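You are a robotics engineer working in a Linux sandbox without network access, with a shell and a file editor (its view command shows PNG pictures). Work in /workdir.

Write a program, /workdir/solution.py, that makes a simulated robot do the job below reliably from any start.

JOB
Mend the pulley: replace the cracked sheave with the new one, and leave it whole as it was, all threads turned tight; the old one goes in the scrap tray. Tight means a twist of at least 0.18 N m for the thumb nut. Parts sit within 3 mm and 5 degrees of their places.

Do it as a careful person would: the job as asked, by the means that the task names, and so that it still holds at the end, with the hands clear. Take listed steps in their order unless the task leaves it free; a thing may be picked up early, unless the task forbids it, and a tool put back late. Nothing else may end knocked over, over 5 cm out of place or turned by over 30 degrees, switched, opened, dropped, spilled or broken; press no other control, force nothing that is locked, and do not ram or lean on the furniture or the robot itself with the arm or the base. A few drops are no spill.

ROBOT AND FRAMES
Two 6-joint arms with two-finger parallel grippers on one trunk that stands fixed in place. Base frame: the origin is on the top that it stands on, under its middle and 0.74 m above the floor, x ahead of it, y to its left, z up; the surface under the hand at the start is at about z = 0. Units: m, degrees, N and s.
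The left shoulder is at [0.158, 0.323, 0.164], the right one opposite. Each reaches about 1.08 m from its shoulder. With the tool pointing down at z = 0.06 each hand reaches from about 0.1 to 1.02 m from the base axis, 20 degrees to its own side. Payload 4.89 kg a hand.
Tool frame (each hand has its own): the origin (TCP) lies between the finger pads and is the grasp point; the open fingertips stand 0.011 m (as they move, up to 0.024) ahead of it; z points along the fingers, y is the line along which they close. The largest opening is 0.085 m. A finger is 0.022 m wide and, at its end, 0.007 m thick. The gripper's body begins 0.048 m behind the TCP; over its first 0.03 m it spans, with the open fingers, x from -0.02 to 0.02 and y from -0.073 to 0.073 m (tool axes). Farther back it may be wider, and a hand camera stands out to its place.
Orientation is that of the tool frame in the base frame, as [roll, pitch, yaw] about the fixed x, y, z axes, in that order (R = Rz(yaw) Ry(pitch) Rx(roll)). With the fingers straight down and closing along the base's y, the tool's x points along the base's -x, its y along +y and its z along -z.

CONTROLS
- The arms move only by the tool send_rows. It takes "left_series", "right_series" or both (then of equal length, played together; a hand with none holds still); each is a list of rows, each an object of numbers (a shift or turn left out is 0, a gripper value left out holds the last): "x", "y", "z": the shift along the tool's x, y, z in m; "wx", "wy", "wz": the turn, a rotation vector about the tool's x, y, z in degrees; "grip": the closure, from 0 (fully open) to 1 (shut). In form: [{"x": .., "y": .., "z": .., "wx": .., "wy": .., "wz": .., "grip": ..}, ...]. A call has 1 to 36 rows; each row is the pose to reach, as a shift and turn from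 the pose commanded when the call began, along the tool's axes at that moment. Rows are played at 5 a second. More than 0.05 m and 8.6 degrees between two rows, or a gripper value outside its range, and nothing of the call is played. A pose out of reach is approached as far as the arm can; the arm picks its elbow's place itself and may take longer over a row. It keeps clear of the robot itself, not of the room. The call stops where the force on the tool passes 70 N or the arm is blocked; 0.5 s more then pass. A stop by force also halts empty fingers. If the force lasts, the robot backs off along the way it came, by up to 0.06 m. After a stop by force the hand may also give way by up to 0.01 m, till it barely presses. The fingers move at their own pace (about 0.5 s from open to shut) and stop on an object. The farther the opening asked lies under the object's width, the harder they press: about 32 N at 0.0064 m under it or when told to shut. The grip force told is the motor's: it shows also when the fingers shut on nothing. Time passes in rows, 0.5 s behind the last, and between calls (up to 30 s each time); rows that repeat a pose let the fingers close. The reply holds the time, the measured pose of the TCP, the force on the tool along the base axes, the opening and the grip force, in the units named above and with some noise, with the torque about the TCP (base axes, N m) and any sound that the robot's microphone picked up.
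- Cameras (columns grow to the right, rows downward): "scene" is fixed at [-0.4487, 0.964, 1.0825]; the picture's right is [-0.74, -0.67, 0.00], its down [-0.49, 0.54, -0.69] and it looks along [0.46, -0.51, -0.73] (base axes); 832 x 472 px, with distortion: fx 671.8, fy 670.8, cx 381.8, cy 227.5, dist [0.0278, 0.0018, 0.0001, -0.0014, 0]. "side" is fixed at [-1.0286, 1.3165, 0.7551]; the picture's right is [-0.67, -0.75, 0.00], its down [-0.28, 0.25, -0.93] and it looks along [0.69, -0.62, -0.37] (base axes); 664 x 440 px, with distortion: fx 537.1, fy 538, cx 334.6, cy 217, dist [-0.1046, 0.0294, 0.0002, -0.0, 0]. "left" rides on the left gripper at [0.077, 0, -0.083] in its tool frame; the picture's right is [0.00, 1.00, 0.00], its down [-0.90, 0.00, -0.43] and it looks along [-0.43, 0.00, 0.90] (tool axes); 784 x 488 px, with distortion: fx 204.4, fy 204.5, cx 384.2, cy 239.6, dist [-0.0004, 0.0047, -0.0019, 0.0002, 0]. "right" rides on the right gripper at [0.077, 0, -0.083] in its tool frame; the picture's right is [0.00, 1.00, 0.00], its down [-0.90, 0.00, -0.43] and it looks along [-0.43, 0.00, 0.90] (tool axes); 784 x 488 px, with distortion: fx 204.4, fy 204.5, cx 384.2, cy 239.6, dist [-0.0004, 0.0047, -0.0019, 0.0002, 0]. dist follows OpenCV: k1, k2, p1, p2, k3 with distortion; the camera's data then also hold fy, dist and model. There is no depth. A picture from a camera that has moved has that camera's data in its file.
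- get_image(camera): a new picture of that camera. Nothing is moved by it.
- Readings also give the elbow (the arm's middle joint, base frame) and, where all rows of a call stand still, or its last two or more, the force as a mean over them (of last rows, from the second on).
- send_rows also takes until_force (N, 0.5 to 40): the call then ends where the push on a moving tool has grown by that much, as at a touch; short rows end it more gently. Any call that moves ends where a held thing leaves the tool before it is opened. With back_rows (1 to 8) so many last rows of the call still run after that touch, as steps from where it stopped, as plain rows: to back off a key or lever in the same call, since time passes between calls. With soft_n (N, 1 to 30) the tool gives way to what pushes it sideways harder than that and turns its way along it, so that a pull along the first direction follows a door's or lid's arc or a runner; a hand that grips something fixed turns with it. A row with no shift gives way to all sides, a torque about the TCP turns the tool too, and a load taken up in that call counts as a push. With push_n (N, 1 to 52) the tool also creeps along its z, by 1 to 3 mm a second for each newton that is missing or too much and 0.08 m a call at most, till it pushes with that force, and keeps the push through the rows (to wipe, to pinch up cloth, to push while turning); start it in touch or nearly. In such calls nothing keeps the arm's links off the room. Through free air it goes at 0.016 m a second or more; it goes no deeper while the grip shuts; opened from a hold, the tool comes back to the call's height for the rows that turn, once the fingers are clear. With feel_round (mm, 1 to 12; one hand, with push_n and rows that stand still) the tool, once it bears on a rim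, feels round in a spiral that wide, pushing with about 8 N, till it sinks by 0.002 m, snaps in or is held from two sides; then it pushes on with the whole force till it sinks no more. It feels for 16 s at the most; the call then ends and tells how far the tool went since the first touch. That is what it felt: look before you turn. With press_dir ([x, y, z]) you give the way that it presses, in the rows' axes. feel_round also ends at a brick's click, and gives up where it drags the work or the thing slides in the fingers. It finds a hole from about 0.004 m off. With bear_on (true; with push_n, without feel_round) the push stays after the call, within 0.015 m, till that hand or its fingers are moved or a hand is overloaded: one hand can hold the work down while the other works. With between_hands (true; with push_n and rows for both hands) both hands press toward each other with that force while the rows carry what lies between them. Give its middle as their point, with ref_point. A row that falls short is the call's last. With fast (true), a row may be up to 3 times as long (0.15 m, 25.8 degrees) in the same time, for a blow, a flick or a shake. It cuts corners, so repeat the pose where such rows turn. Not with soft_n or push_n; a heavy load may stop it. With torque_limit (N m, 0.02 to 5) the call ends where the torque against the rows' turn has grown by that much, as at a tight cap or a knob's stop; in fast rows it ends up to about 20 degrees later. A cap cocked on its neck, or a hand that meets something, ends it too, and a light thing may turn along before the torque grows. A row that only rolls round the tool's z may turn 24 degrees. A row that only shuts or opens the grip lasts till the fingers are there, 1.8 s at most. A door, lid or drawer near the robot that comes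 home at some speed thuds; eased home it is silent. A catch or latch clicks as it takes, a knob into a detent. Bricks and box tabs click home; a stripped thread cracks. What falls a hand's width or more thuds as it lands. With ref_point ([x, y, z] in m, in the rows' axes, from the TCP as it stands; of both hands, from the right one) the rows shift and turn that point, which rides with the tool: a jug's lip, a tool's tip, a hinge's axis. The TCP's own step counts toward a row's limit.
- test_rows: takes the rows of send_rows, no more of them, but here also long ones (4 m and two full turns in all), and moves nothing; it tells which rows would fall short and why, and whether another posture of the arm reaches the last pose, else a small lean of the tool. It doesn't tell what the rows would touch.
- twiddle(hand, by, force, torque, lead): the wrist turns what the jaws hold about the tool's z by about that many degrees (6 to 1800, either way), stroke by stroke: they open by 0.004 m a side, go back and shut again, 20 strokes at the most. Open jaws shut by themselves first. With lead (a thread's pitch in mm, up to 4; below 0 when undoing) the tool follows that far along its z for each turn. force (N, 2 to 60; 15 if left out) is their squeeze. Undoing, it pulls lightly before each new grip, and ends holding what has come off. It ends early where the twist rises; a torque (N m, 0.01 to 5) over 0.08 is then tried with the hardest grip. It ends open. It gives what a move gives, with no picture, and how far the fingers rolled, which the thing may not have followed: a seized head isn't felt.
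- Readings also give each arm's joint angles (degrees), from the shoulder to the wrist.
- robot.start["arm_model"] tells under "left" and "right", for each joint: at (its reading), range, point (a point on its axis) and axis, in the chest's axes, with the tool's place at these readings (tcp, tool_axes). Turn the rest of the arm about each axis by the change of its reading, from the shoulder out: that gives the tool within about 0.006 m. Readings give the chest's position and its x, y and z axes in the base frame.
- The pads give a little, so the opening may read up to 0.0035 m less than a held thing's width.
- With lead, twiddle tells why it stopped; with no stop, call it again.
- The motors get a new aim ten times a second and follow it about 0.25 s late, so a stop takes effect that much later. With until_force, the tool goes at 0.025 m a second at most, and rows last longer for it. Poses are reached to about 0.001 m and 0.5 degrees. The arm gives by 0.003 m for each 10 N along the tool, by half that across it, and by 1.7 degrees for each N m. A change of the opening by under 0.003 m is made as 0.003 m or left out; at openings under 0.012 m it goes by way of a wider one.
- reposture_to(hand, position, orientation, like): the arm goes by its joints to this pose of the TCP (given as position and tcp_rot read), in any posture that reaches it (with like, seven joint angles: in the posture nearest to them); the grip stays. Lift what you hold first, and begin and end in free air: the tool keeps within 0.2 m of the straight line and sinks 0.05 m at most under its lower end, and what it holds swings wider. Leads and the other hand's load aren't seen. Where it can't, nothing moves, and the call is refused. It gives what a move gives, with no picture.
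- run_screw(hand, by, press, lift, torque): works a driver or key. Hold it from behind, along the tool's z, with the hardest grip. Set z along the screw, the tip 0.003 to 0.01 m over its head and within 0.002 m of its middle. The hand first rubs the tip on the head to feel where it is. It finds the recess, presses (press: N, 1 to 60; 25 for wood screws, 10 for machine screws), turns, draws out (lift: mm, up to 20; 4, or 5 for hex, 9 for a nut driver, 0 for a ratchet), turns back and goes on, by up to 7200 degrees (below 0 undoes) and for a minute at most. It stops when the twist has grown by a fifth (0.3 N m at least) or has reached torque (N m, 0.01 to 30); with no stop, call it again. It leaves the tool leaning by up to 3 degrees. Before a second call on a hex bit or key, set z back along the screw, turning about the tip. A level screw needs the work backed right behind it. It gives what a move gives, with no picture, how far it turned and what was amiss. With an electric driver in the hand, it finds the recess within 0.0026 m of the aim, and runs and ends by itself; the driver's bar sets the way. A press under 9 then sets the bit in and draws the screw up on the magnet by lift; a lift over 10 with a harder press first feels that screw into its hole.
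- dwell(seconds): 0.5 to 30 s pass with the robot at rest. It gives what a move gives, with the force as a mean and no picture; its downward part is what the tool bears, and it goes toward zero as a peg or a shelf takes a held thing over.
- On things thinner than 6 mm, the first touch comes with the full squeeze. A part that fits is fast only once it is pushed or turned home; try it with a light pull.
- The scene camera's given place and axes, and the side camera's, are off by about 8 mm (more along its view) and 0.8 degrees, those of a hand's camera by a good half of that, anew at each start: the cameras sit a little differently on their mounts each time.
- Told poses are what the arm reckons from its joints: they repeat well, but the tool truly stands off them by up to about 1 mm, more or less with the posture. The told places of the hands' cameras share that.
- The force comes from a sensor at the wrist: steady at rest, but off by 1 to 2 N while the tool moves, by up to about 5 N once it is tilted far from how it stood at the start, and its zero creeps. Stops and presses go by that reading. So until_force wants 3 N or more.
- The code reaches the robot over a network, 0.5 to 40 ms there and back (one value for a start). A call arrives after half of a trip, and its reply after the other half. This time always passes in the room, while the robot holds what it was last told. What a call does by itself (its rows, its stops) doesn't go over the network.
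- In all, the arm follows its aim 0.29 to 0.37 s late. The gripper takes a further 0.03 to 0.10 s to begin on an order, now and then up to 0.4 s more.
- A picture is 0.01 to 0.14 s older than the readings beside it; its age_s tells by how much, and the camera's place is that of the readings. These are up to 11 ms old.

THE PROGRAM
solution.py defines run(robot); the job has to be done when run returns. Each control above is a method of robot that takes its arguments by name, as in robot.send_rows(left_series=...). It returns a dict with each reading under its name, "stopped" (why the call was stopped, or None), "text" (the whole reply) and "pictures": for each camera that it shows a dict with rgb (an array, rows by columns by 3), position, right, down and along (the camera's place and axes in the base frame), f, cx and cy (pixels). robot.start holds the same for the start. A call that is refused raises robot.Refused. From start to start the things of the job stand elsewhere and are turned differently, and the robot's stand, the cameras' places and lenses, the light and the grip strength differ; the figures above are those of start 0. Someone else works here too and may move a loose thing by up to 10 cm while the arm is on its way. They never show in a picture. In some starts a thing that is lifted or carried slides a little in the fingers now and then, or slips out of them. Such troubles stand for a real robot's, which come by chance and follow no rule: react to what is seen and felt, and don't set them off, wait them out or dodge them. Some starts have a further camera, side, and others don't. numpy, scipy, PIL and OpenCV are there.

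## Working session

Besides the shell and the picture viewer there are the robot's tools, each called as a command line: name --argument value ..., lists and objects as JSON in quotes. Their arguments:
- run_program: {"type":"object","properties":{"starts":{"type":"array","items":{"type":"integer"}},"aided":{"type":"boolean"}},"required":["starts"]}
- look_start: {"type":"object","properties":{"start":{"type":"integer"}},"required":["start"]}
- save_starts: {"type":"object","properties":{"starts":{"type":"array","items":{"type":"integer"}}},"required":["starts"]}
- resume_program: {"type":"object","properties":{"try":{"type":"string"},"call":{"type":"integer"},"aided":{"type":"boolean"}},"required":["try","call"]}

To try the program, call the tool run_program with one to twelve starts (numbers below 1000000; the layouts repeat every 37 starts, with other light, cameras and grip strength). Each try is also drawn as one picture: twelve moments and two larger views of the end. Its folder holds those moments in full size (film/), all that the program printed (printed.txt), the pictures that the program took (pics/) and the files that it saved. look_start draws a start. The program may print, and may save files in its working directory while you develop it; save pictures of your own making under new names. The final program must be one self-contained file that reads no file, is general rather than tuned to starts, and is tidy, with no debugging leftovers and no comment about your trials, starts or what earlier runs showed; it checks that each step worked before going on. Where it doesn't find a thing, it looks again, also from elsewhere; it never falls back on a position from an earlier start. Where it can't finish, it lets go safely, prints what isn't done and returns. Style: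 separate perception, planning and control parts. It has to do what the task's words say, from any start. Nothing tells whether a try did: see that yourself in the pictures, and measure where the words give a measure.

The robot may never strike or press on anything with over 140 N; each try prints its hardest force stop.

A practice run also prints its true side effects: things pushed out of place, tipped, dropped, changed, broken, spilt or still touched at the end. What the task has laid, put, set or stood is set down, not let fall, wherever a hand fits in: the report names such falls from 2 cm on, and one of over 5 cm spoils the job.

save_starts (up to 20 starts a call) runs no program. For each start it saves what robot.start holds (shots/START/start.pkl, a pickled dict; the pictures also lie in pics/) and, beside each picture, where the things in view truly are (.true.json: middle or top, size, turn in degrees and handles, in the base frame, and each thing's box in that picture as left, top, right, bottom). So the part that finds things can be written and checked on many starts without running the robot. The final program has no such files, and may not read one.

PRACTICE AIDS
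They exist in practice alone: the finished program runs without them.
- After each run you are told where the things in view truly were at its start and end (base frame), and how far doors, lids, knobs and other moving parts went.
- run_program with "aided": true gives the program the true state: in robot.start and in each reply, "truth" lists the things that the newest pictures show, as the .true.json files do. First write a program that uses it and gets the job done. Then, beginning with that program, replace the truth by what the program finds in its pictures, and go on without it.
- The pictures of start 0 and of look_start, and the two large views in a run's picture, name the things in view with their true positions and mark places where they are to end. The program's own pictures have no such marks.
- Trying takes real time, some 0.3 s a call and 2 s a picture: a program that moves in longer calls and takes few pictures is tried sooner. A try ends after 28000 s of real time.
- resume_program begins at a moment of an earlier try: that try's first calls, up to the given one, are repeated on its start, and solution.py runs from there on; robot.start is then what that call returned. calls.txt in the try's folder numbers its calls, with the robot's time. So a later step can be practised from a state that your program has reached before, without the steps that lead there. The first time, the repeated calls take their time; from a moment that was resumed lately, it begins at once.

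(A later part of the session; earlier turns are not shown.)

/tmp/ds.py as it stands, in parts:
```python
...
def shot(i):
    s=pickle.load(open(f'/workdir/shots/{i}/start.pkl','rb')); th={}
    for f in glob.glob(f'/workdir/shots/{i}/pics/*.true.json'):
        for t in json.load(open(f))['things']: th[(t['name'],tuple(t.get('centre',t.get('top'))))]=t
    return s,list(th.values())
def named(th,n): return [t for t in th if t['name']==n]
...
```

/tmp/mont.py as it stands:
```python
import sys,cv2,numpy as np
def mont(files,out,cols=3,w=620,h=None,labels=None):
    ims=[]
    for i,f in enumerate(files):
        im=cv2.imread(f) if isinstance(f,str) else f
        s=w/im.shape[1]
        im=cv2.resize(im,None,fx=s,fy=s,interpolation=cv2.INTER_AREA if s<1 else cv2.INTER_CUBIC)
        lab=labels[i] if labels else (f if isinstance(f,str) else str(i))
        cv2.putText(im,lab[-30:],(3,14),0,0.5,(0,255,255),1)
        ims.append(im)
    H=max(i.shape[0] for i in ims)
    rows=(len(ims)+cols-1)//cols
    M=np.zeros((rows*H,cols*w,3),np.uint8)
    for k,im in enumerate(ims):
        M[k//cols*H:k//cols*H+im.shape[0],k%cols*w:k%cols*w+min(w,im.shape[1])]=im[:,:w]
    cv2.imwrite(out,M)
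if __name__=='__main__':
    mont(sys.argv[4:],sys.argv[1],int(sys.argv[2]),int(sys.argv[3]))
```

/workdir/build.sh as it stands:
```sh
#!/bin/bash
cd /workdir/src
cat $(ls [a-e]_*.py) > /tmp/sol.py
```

View /workdir/start0/pics/000_scene.png

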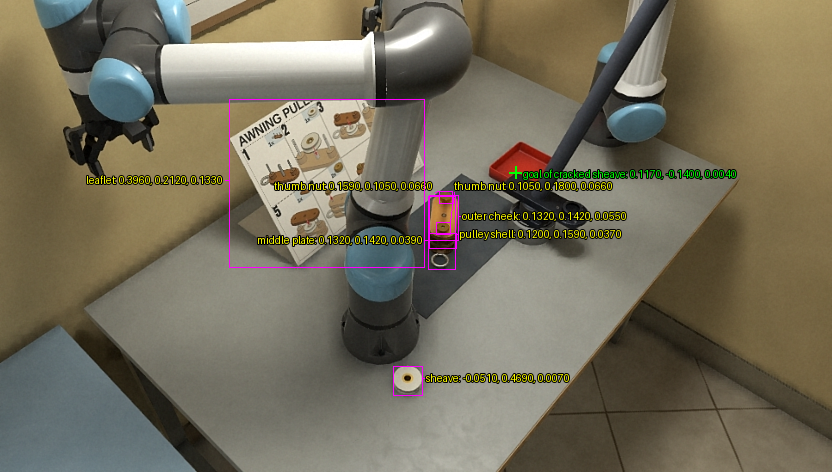

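```bash
cd /workdir; ./build.sh; cat /tmp/list.py; python3 - <<'E'
import sys; sys.path.insert(0,'/tmp')
from ds import *
s,th=shot(0)
for t in th: print(t)
print(s['arm_model'])
print([k for k in s])
E
```

```text
import json,glob,pickle,os
import numpy as np
for i in range(40):
    d=f'shots/{i}'
    if not os.path.exists(d): continue
    s=pickle.load(open(d+'/start.pkl','rb'))
    th={}
    for f in glob.glob(d+'/pics/*.true.json'):
        for t in json.load(open(f))['things']:
            th[(t['name'],tuple(t.get('centre',t.get('top'))))]=t
    print('==',i,list(s['pictures']), 'L',s['left_position'],'R',s['right_position'], 'sh',s['arm_model']['left']['point'][0],s['arm_model']['right']['point'][0], s['chest position'], 'cam',s['pictures']['scene']['position'])
    for k,t in sorted(th.items()):
        if k[0] in('thumb nut',): continue
        print('   ',k[0],k[1],t['size'],t['yaw'])
{'name': 'pulley shell', 'centre': [0.12, 0.159, 0.037], 'size': [0.169, 0.056, 0.069], 'yaw': -55.0, 'tilt': 0, 'foot_top_z': [0.002, 0.071], 'box': [-24, -39, 17, -23]}
{'name': 'sheave', 'centre': [-0.051, 0.469, 0.007], 'size': [0.052, 0.052, 0.014], 'yaw': 10.0, 'tilt': 0, 'foot_top_z': [0.0, 0.014]}
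{'name': 'middle plate', 'centre': [0.132, 0.142, 0.039], 'size': [0.128, 0.056, 0.024], 'yaw': -55.0, 'tilt': 0, 'foot_top_z': [0.027, 0.051]}
{'name': 'outer cheek', 'centre': [0.132, 0.142, 0.055], 'size': [0.128, 0.056, 0.009], 'yaw': -55.0, 'tilt': 0, 'foot_top_z': [0.051, 0.06]}
{'name': 'thumb nut', 'centre': [0.105, 0.18, 0.066], 'size': [0.026, 0.026, 0.013], 'yaw': -55.0, 'tilt': 0, 'foot_top_z': [0.06, 0.073]}
{'name': 'thumb nut', 'centre': [0.159, 0.105, 0.066], 'size': [0.026, 0.026, 0.013], 'yaw': -55.0, 'tilt': 0, 'foot_top_z': [0.06, 0.073]}
{'name': 'scrap', 'top': [0.117, -0.14, 0.004], 'size': [0.124, 0.104], 'yaw': -90.0}
{'name': 'leaflet', 'centre': [0.396, 0.212, 0.133], 'size': [0.42, 0.193, 0.265], 'yaw': -89.0, 'tilt': 0, 'foot_top_z': [0.0, 0.265], 'box': [-52, 78, 288, 239]}
{'left': {'at': [-45.37, -9.82, 0.0, 99.46, 89.63, 89.92, -45.26], 'range': [[-170.0, 170.0], [-95.0, 112.0], [0.0, 0.0], [2.0, 164.0], [-66.0, 273.0], [-170.0, 170.0], [-175.0, 175.0]], 'point': [[0.06, 0.42, 0.0], [0.1582, 0.3231, 0.0], [0.1582, 0.3231, 0.0], [0.0141, 0.3635, 0.4188], [0.2895, 0.6425, 0.4212], [0.3798, 0.5533, 0.4212], [0.4502, 0.6243, 0.3212]], 'axis': [[0.0, 0.0, -1.0], [-0.7117, 0.7025, 0.0], [0.0, 0.0, 0.0], [-0.7117, 0.7025, 0.0], [0.7117, -0.7025, 0.0], [0.7025, 0.7117, -0.0003], [-0.0008, 0.0012, 1.0]], 'slides': [False, False, False, False, False, False, False], 'tcp': [0.4503, 0.6242, 0.1792], 'tool_axes': [[-1.0, -0.002, -0.0008], [-0.002, 1.0, -0.0012], [0.0008, -0.0012, -1.0]]}, 'right': {'at': [40.11, 6.6, 0.0, 86.03, 92.65, 90.03, 40.19], 'range': [[-170.0, 170.0], [-95.0, 112.0], [0.0, 0.0], [2.0, 164.0], [-66.0, 273.0], [-170.0, 170.0], [-175.0, 175.0]], 'point': [[0.06, -0.42, 0.0], [-0.0289, -0.3145, 0.0], [-0.0289, -0.3145, 0.0], [0.0928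, -0.3832, 0.4222], [0.3923, -0.1309, 0.4042], [0.3105, -0.0338, 0.4042], [0.387, 0.0307, 0.3043]], 'axis': [[0.0, 0.0, 1.0], [-0.6443, 0.7648, 0.0], [0.0, 0.0, 0.0], [-0.6443, 0.7648, 0.0], [0.6443, -0.7648, 0.0], [-0.7648, -0.6443, -0.0004], [0.0006, -0.0002, -1.0]], 'slides': [False, False, False, False, False, False, False], 'tcp': [0.3871, 0.0306, 0.1622], 'tool_axes': [[-1.0, 0.0013, -0.0006], [0.0013, 1.0, -0.0002], [0.0006, -0.0002, -1.0]]}}
['stopped', 'text', 'time_s', 'left_position', 'left_tcp_rot', 'left_contact_force', 'left_ft_torque', 'left_opening', 'left_grip_force', 'left_joint angles', 'left_elbow', 'right_position', 'right_tcp_rot', 'right_contact_force', 'right_ft_torque', 'right_opening', 'right_grip_force', 'right_joint angles', 'right_elbow', 'chest position', 'chest axes', 'pictures', 'arm_model']
```

```bash
cd /workdir; python3 /tmp/list.py | head -50; cat dev/e5.py | head -80
```

```text
== 0 ['scene', 'right', 'left', 'side'] L [0.4504, 0.6243, 0.3432] R [0.3871, 0.0305, 0.326] sh [0.06, 0.42, 0.0] [0.06, -0.42, 0.0] [-0.0001, -0.0001, 0.164] cam [-0.4487  0.964   1.0825]
    leaflet (0.396, 0.212, 0.133) [0.42, 0.193, 0.265] -89.0
    middle plate (0.132, 0.142, 0.039) [0.128, 0.056, 0.024] -55.0
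    outer cheek (0.132, 0.142, 0.055) [0.128, 0.056, 0.009] -55.0
    pulley shell (0.12, 0.159, 0.037) [0.169, 0.056, 0.069] -55.0
    scrap (0.117, -0.14, 0.004) [0.124, 0.104] -90.0
    sheave (-0.051, 0.469, 0.007) [0.052, 0.052, 0.014] 10.0
== 1 ['scene', 'right', 'left', 'side'] L [0.4461, 0.4286, 0.2826] R [0.4712, -0.0577, 0.2935] sh [0.06, 0.42, 0.0] [0.06, -0.42, 0.0] [-0.0001, 0.0001, 0.164] cam [-0.2262 -0.4284  0.7909]
    leaflet (0.386, 0.199, 0.133) [0.42, 0.193, 0.265] -93.0
    middle plate (0.12, 0.081, 0.039) [0.128, 0.056, 0.024] -94.0
    outer cheek (0.12, 0.081, 0.055) [0.128, 0.056, 0.009] -94.0
    pulley shell (0.121, 0.102, 0.037) [0.169, 0.056, 0.069] -94.0
    sheave (-0.072, 0.277, 0.007) [0.052, 0.052, 0.014] 116.0
== 2 ['scene', 'right', 'left', 'side'] L [0.4887, 0.2757, 0.3166] R [0.548, -0.1202, 0.3528] sh [0.06, 0.42, 0.0] [0.06, -0.42, 0.0] [0.0001, 0.0001, 0.164] cam [0.4865 1.0153 0.7568]
    cracked sheave (0.253, 0.09, 0.019) [0.052, 0.052, 0.014] -108.0
    leaflet (0.534, 0.131, 0.133) [0.42, 0.193, 0.265] -91.0
    middle plate (0.253, 0.09, 0.039) [0.128, 0.056, 0.024] -108.0
    outer cheek (0.253, 0.09, 0.055) [0.128, 0.056, 0.009] -108.0
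    pulley shell (0.259, 0.11, 0.037) [0.169, 0.056, 0.069] -108.0
    scrap (0.267, -0.14, 0.004) [0.124, 0.104] -90.0
    scrap tray (0.267, -0.14, 0.015) [0.13, 0.11, 0.03] -90.0
    sheave (0.079, 0.196, 0.007) [0.052, 0.052, 0.014] 67.0
== 3 ['scene', 'right', 'left', 'side'] L [0.5796, 0.464, 0.3093] R [0.4743, 0.018, 0.2619] sh [0.06, 0.42, 0.0] [0.06, -0.42, 0.0] [0.0002, 0.0001, 0.1641] cam [0.1215 0.9619 0.4449]
    cracked sheave (0.309, 0.165, 0.019) [0.052, 0.052, 0.014] -130.0
    leaflet (0.541, 0.036, 0.133) [0.42, 0.193, 0.265] -95.0
    middle plate (0.309, 0.165, 0.039) [0.128, 0.056, 0.024] -130.0
    outer cheek (0.309, 0.165, 0.055) [0.128, 0.056, 0.009] -130.0
    pulley shell (0.323, 0.181, 0.037) [0.169, 0.056, 0.069] -130.0
    scrap (0.317, -0.14, 0.004) [0.124, 0.104] -90.0
    scrap tray (0.317, -0.14, 0.015) [0.13, 0.11, 0.03] -90.0
    sheave (0.248, 0.43, 0.007) [0.052, 0.052, 0.014] -39.0
    sheave (0.309, 0.165, 0.043) [0.052, 0.052, 0.014] -130.0
== 4 ['scene', 'right', 'left', 'side'] L [0.4998, 0.3633, 0.3328] R [0.5566, -0.0715, 0.2829] sh [0.06, 0.42, 0.0] [0.06, -0.42, 0.0] [0.0002, 0.0, 0.1639] cam [-0.0111  0.9352  0.9723]
    cracked sheave (0.316, 0.15, 0.019) [0.052, 0.052, 0.014] -98.0
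    leaflet (0.577, 0.201, 0.133) [0.42, 0.193, 0.265] -90.0
    middle plate (0.316, 0.15, 0.039) [0.128, 0.056, 0.024] -98.0
    outer cheek (0.316, 0.15, 0.055) [0.128, 0.056, 0.009] -98.0
    pulley shell (0.319, 0.17, 0.037) [0.169, 0.056, 0.069] -98.0
    scrap (0.317, -0.14, 0.004) [0.124, 0.104] -90.0
    scrap tray (0.317, -0.14, 0.015) [0.13, 0.11, 0.03] -90.0
    sheave (0.225, 0.416, 0.007) [0.052, 0.052, 0.014] -162.0
    sheave (0.316, 0.15, 0.043) [0.052, 0.052, 0.014] -98.0
== 5 ['scene', 'right', 'left', 'side'] L [0.4133, 0.4471, 0.2565] R [0.4726, 0.0439, 0.2832] sh [0.06, 0.42, 0.0] [0.06, -0.42, 0.0] [0.0001, -0.0, 0.164] cam [0.608  0.9006 0.446 ]
    cracked sheave (0.329, 0.208, 0.019) [0.052, 0.052, 0.014] -52.0
    leaflet (0.552, 0.222, 0.133) [0.42, 0.193, 0.265] -85.0
    middle plate (0.329, 0.208, 0.039) [0.128, 0.056, 0.024] -52.0
    outer cheek (0.329, 0.208, 0.055) [0.128, 0.056, 0.009] -52.0
    pulley shell (0.317, 0.225, 0.037) [0.169, 0.056, 0.069] -52.0
    scrap (0.317, -0.14, 0.004) [0.124, 0.104] -90.0
    scrap tray (0.317, -0.14, 0.015) [0.13, 0.11, 0.03] -90.0
import sys,io,contextlib
def tip(w):
    y=37.5-(85-w*1000)/2
    return 0.0105+(np.sqrt(57.1**2-y*y)-43.0)/1000
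def G(w): return 1-w/0.085
def V(*a): return np.array(a,float)
def run(robot):
    with open('detail.txt','w') as f, contextlib.redirect_stdout(f):
        x=X(robot)
        try: body(robot,x)
        finally: x.save()
def body(robot,x):
    H='right'
    c=np.array(truth(robot.start,'outer cheek')[0]['centre'])[:2]; yaw=truth(robot.start,'outer cheek')[0]['yaw']
    n=sorted([np.array(t['centre'][:2]) for t in truth(robot.start,'thumb nut')],key=lambda v:v[1])
    c=(n[0]+n[1])/2
    new=[t for t in truth(robot.start,'sheave') if t['centre'][2]<0.01][0]['centre']
    Y=yaw+180
    ALL=('pulley shell','thumb nut','sheave','cracked sheave','middle plate','outer cheek')
    def go(xy,z,yw=None,**k): return x.move(H,[xy[0],xy[1],z],None if yw is None else down(yw),**k)
    def up(z,**k): return go(x.cmd[H][0],z,**k)
    def look(tag): 
        x.send(H,[{}]); print('look',tag,len(x.log)); return tr(x,names=ALL)
    def views(tag):
        go(c,0.13,Y,grip=0); look(tag+' along')
        go(c+0.04*V(np.cos(np.radians(Y-90)),np.sin(np.radians(Y-90))),0.115,Y-90); look(tag+' across')
        go(c,0.13,Y)
    x.move('left',[0.25,0.7,0.35])
    go(c,0.30,0); look('top')
    views('whole')
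    spots=[V(0.2,-0.02),V(0.24,-0.02)]
    for p,s in zip(n,spots):
        go(p,0.12,0,grip=0.55)
        x.roll(H,160-x.last['right_joint angles'][6])
        up(0.0865,step=0.012)
        for k in range(7):
            x.grip(H,1); x.roll(H,-320,z=-0.00089)
            if k<6: x.grip(H,0.58); x.roll(H,320,fast=True)
        x.send(H,[{'z':-0.002}]*4); x.show(tag='pull')
        up(0.115,step=0.01); x.roll(H,160); look('nut held')
        go(s,0.115,0); up(0.04); up(0.0285,step=0.003,until_force=4); x.show(tag='nut down'); x.grip(H,0.5); up(0.07); look('nut parked'); up(0.13)
    views('no nuts')
    def pick(xy,zb,w,yw,tag):
        go(xy,max(zb+0.06,0.11),yw,grip=G(w+0.018)); up(zb+0.0015+tip(w),step=0.015,hold=1); look(tag+' before'); x.grip(H,1); x.show(tag=tag); 
        up(0.075+0.006+tip(w),step=0.008,hold=2); x.show(tag=tag+' lifted'); look(tag+' held')
    def park(xy,zb,w,yw,tag):
        go(xy,0.105,yw); up(zb+0.01+tip(w)); up(zb-0.001+tip(w),step=0.0015,until_force=4); x.show(tag=tag+' down'); x.grip(H,G(w+0.018)); up(0.09,grip=0); look(tag+' parked'); up(0.13)
    P={'cheek':V(0.19,0.10),'sheave':V(0.37,0.0),'middle':V(0.45,-0.15)}
    pick(c,0.051,0.056,Y,'cheek'); park(P['cheek'],0,0.056,90,'cheek'); views('no cheek')
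    pick(c,0.036,0.052,Y,'upper'); park(P['sheave'],0,0.052,90,'upper'); views('no upper')
    pick(c,0.027,0.056,Y,'middle'); park(P['middle'],0,0.056,90,'middle'); views('no middle')
    pick(c,0.012,0.052,Y,'old'); park(V(0.317,-0.14),0.004,0.052,90,'old'); views('bare')
    go(c,0.30,0); look('top'); x.pic('scene'); x.pic('side')Traceback (most recent call last):
  File "/tmp/list.py", line 11, in <module>
    print('==',i,list(s['pictures']), 'L',s['left_position'],'R',s['right_position'], 'sh',s['arm_model']['left']['point'][0],s['arm_model']['right']['point'][0], s['chest position'], 'cam',s['pictures']['scene']['position'])
    ~~~~~^^^^^^^^^^^^^^^^^^^^^^^^^^^^^^^^^^^^^^^^^^^^^^^^^^^^^^^^^^^^^^^^^^^^^^^^^^^^^^^^^^^^^^^^^^^^^^^^^^^^^^^^^^^^^^^^^^^^^^^^^^^^^^^^^^^^^^^^^^^^^^^^^^^^^^^^^^^^^^^^^^^^^^^^^^^^^^^^^^^^^^^^^^^^^^^^^^^^^^^^^^^^^^^^^^^^^^^^
BrokenPipeError: [Errno 32] Broken pipe
```

```bash
cd /workdir; cat > /tmp/lay.py <<'E'
import sys; sys.path.insert(0,'/tmp')
from ds import *
import pickle
out={}
for i in range(37):
    s,th=shot(i)
    g=lambda n:(named(th,n) or [None])[0]
    ch=g('outer cheek') or g('middle plate'); lf=g('leaflet'); sc=g('scrap')
    sp=[t for t in named(th,'sheave') if t['centre'][2]<0.01]
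    out[i]=dict(pulley=ch and (*ch['centre'][:2],ch['yaw']+180),leaflet=lf and (*lf['centre'][:2],lf['yaw']+90,lf['size'][1]),tray=sc and (*sc['top'][:2],sc['yaw']+90),spare=sp[0]['centre'][:2] if sp else None,
      L=s['left_joint angles'],R=s['right_joint angles'],cams={k:v['position'] for k,v in s['pictures'].items() if k in('scene','side')})
    o=out[i]; print(i,'P',o['pulley'],'Lf',o['leaflet'] and o['leaflet'][:3],'T',o['tray'] and o['tray'][:2],'S',o['spare'],'cam',np.round(o['cams']['scene'],2))
pickle.dump(out,open('/tmp/lay.pkl','wb'))
E
python3 /tmp/lay.py
```

```text
0 P (0.132, 0.142, 125.0) Lf (0.396, 0.212, 1.0) T (0.117, -0.14) S [-0.051, 0.469] cam [-0.45  0.96  1.08]
1 P (0.12, 0.081, 86.0) Lf (0.386, 0.199, -3.0) T None S [-0.072, 0.277] cam [-0.23 -0.43  0.79]
2 P (0.253, 0.09, 72.0) Lf (0.534, 0.131, -1.0) T (0.267, -0.14) S [0.079, 0.196] cam [0.49 1.02 0.76]
3 P (0.309, 0.165, 50.0) Lf (0.541, 0.036, -5.0) T (0.317, -0.14) S [0.248, 0.43] cam [0.12 0.96 0.44]
4 P (0.316, 0.15, 82.0) Lf (0.577, 0.201, 0.0) T (0.317, -0.14) S [0.225, 0.416] cam [-0.01  0.94  0.97]
5 P (0.329, 0.208, 128.0) Lf (0.552, 0.222, 5.0) T (0.317, -0.14) S [0.2, 0.487] cam [0.61 0.9  0.45]
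6 P (0.238, 0.129, 108.0) Lf (0.452, 0.018, -12.0) T (0.217, -0.14) S [0.218, 0.52] cam [-0.1   0.01  0.83]
7 P (0.289, 0.075, 59.0) Lf (0.604, 0.228, -1.0) T (0.317, -0.14) S [0.261, 0.428] cam [0.17 0.93 0.35]
8 P (0.274, 0.102, 62.0) Lf (0.568, 0.134, 4.0) T (0.317, -0.14) S [0.346, 0.439] cam [-0.01  0.8   0.68]
9 P (0.296, 0.159, 101.0) Lf (0.573, 0.238, -9.0) T (0.317, -0.14) S [0.384, 0.408] cam [0.04 0.73 0.68]
10 P (0.299, 0.118, 106.0) Lf (0.57, 0.08, -3.0) T (0.317, -0.14) S [0.337, 0.423] cam [ 0.04 -0.3   0.9 ]
11 P (0.339, 0.112, 73.0) Lf (0.552, 0.255, 6.0) T (0.317, -0.14) S [0.314, 0.42] cam [-0.14  1.19  0.43]
12 P (0.203, 0.064, 114.0) Lf (0.45, 0.121, 0.0) T (0.217, -0.19) S [0.085, 0.276] cam [-0.02  0.06  0.95]
13 P (0.173, 0.133, 87.0) Lf (0.452, 0.19, -3.0) T (0.167, -0.14) S [0.16, 0.522] cam [-0.08  0.05  1.  ]
14 P (0.256, 0.015, 74.0) Lf (0.501, 0.111, 6.0) T (0.267, -0.19) S [0.252, 0.344] cam [ 0.02 -0.4   0.84]
15 P (0.197, 0.227, 146.0) Lf (0.437, 0.205, -8.0) T (0.167, -0.14) S [0.028, 0.231] cam [-0.1   0.02  0.83]
16 P (0.315, 0.122, 58.0) Lf (0.558, 0.124, -2.0) T (0.317, -0.14) S [0.176, 0.366] cam [-0.16  1.12  0.54]
17 P (0.286, 0.164, 126.0) Lf (0.546, 0.041, -4.0) T (0.267, -0.19) S [0.183, 0.394] cam [0.   1.39 1.09]
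18 P (0.204, 0.07, 77.0) Lf (0.485, 0.2, 9.0) T (0.217, -0.19) S [0.035, 0.242] cam [0.36 0.78 0.6 ]
19 P (0.285, 0.144, 139.0) Lf (0.561, 0.032, 0.0) T (0.267, -0.19) S [0.258, 0.352] cam [0.39 1.19 0.49]
20 P (0.3, 0.079, 48.0) Lf (0.609, 0.274, -1.0) T (0.317, -0.14) S [0.376, 0.48] cam [0.18 1.28 0.56]
21 P (0.165, 0.053, 78.0) Lf (0.418, 0.105, -5.0) T (0.167, -0.19) S [0.265, 0.395] cam [-0.09  0.01  0.84]
22 P (0.114, 0.023, 77.0) Lf (0.378, 0.106, 3.0) T (0.117, -0.19) S [0.195, 0.359] cam [-0.11  0.01  0.83]
23 P (0.282, 0.168, 126.0) Lf (0.542, 0.157, -3.0) T (0.267, -0.14) S [0.314, 0.408] cam [-0.3  -0.41  0.53]
24 P (0.288, 0.057, 74.0) Lf (0.51, 0.227, -5.0) T (0.267, -0.14) S [0.265, 0.406] cam [-0.1   0.02  0.83]
25 P (0.294, 0.1, 94.0) Lf (0.537, 0.078, 8.0) T (0.267, -0.14) S [0.251, 0.505] cam [-0.07 -0.28  0.85]
26 P (0.272, 0.17, 52.0) Lf (0.525, 0.008, -5.0) T (0.267, -0.19) S [0.307, 0.365] cam [0.17 0.9  0.61]
27 P (0.235, 0.056, 74.0) Lf (0.494, 0.109, 4.0) T (0.217, -0.24) S [0.202, 0.399] cam [0.1  0.74 0.74]
28 P (0.224, 0.038, 118.0) Lf (0.466, 0.013, -7.0) T (0.217, -0.24) S [0.009, 0.302] cam [0.52 0.85 0.38]
29 P (0.233, 0.098, 75.0) Lf (0.486, 0.17, -3.0) T (0.217, -0.14) S [0.251, 0.437] cam [0.08 1.13 0.9 ]
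30 P (0.148, 0.15, 103.0) Lf (0.384, 0.123, 3.0) T (0.117, -0.14) S [-0.076, 0.44] cam [-0.71  1.15  0.4 ]
31 P (0.314, 0.066, 98.0) Lf (0.586, 0.125, -5.0) T (0.317, -0.14) S [0.288, 0.367] cam [ 0.06 -0.03  0.99]
32 P (0.34, 0.179, 133.0) Lf (0.56, 0.167, 5.0) T (0.317, -0.14) S [0.204, 0.45] cam [ 0.13 -0.34  0.86]
33 P (0.326, 0.163, 94.0) Lf (0.56, 0.155, -6.0) T (0.317, -0.14) S [0.306, 0.429] cam [-0.04  0.81  0.61]
34 P (0.345, 0.106, 72.0) Lf (0.566, -0.002, 6.0) T (0.317, -0.24) S [0.322, 0.392] cam [-0.07  0.79  0.41]
35 P (0.299, 0.114, 68.0) Lf (0.578, 0.043, 2.0) T (0.317, -0.14) S [0.156, 0.302] cam [-0.1  -0.02  0.83]
36 P (0.188, 0.134, 70.0) Lf (0.4, 0.19, -4.0) T (0.167, -0.19) S [0.225, 0.417] cam [ 0.2  -0.21  1.01]
```

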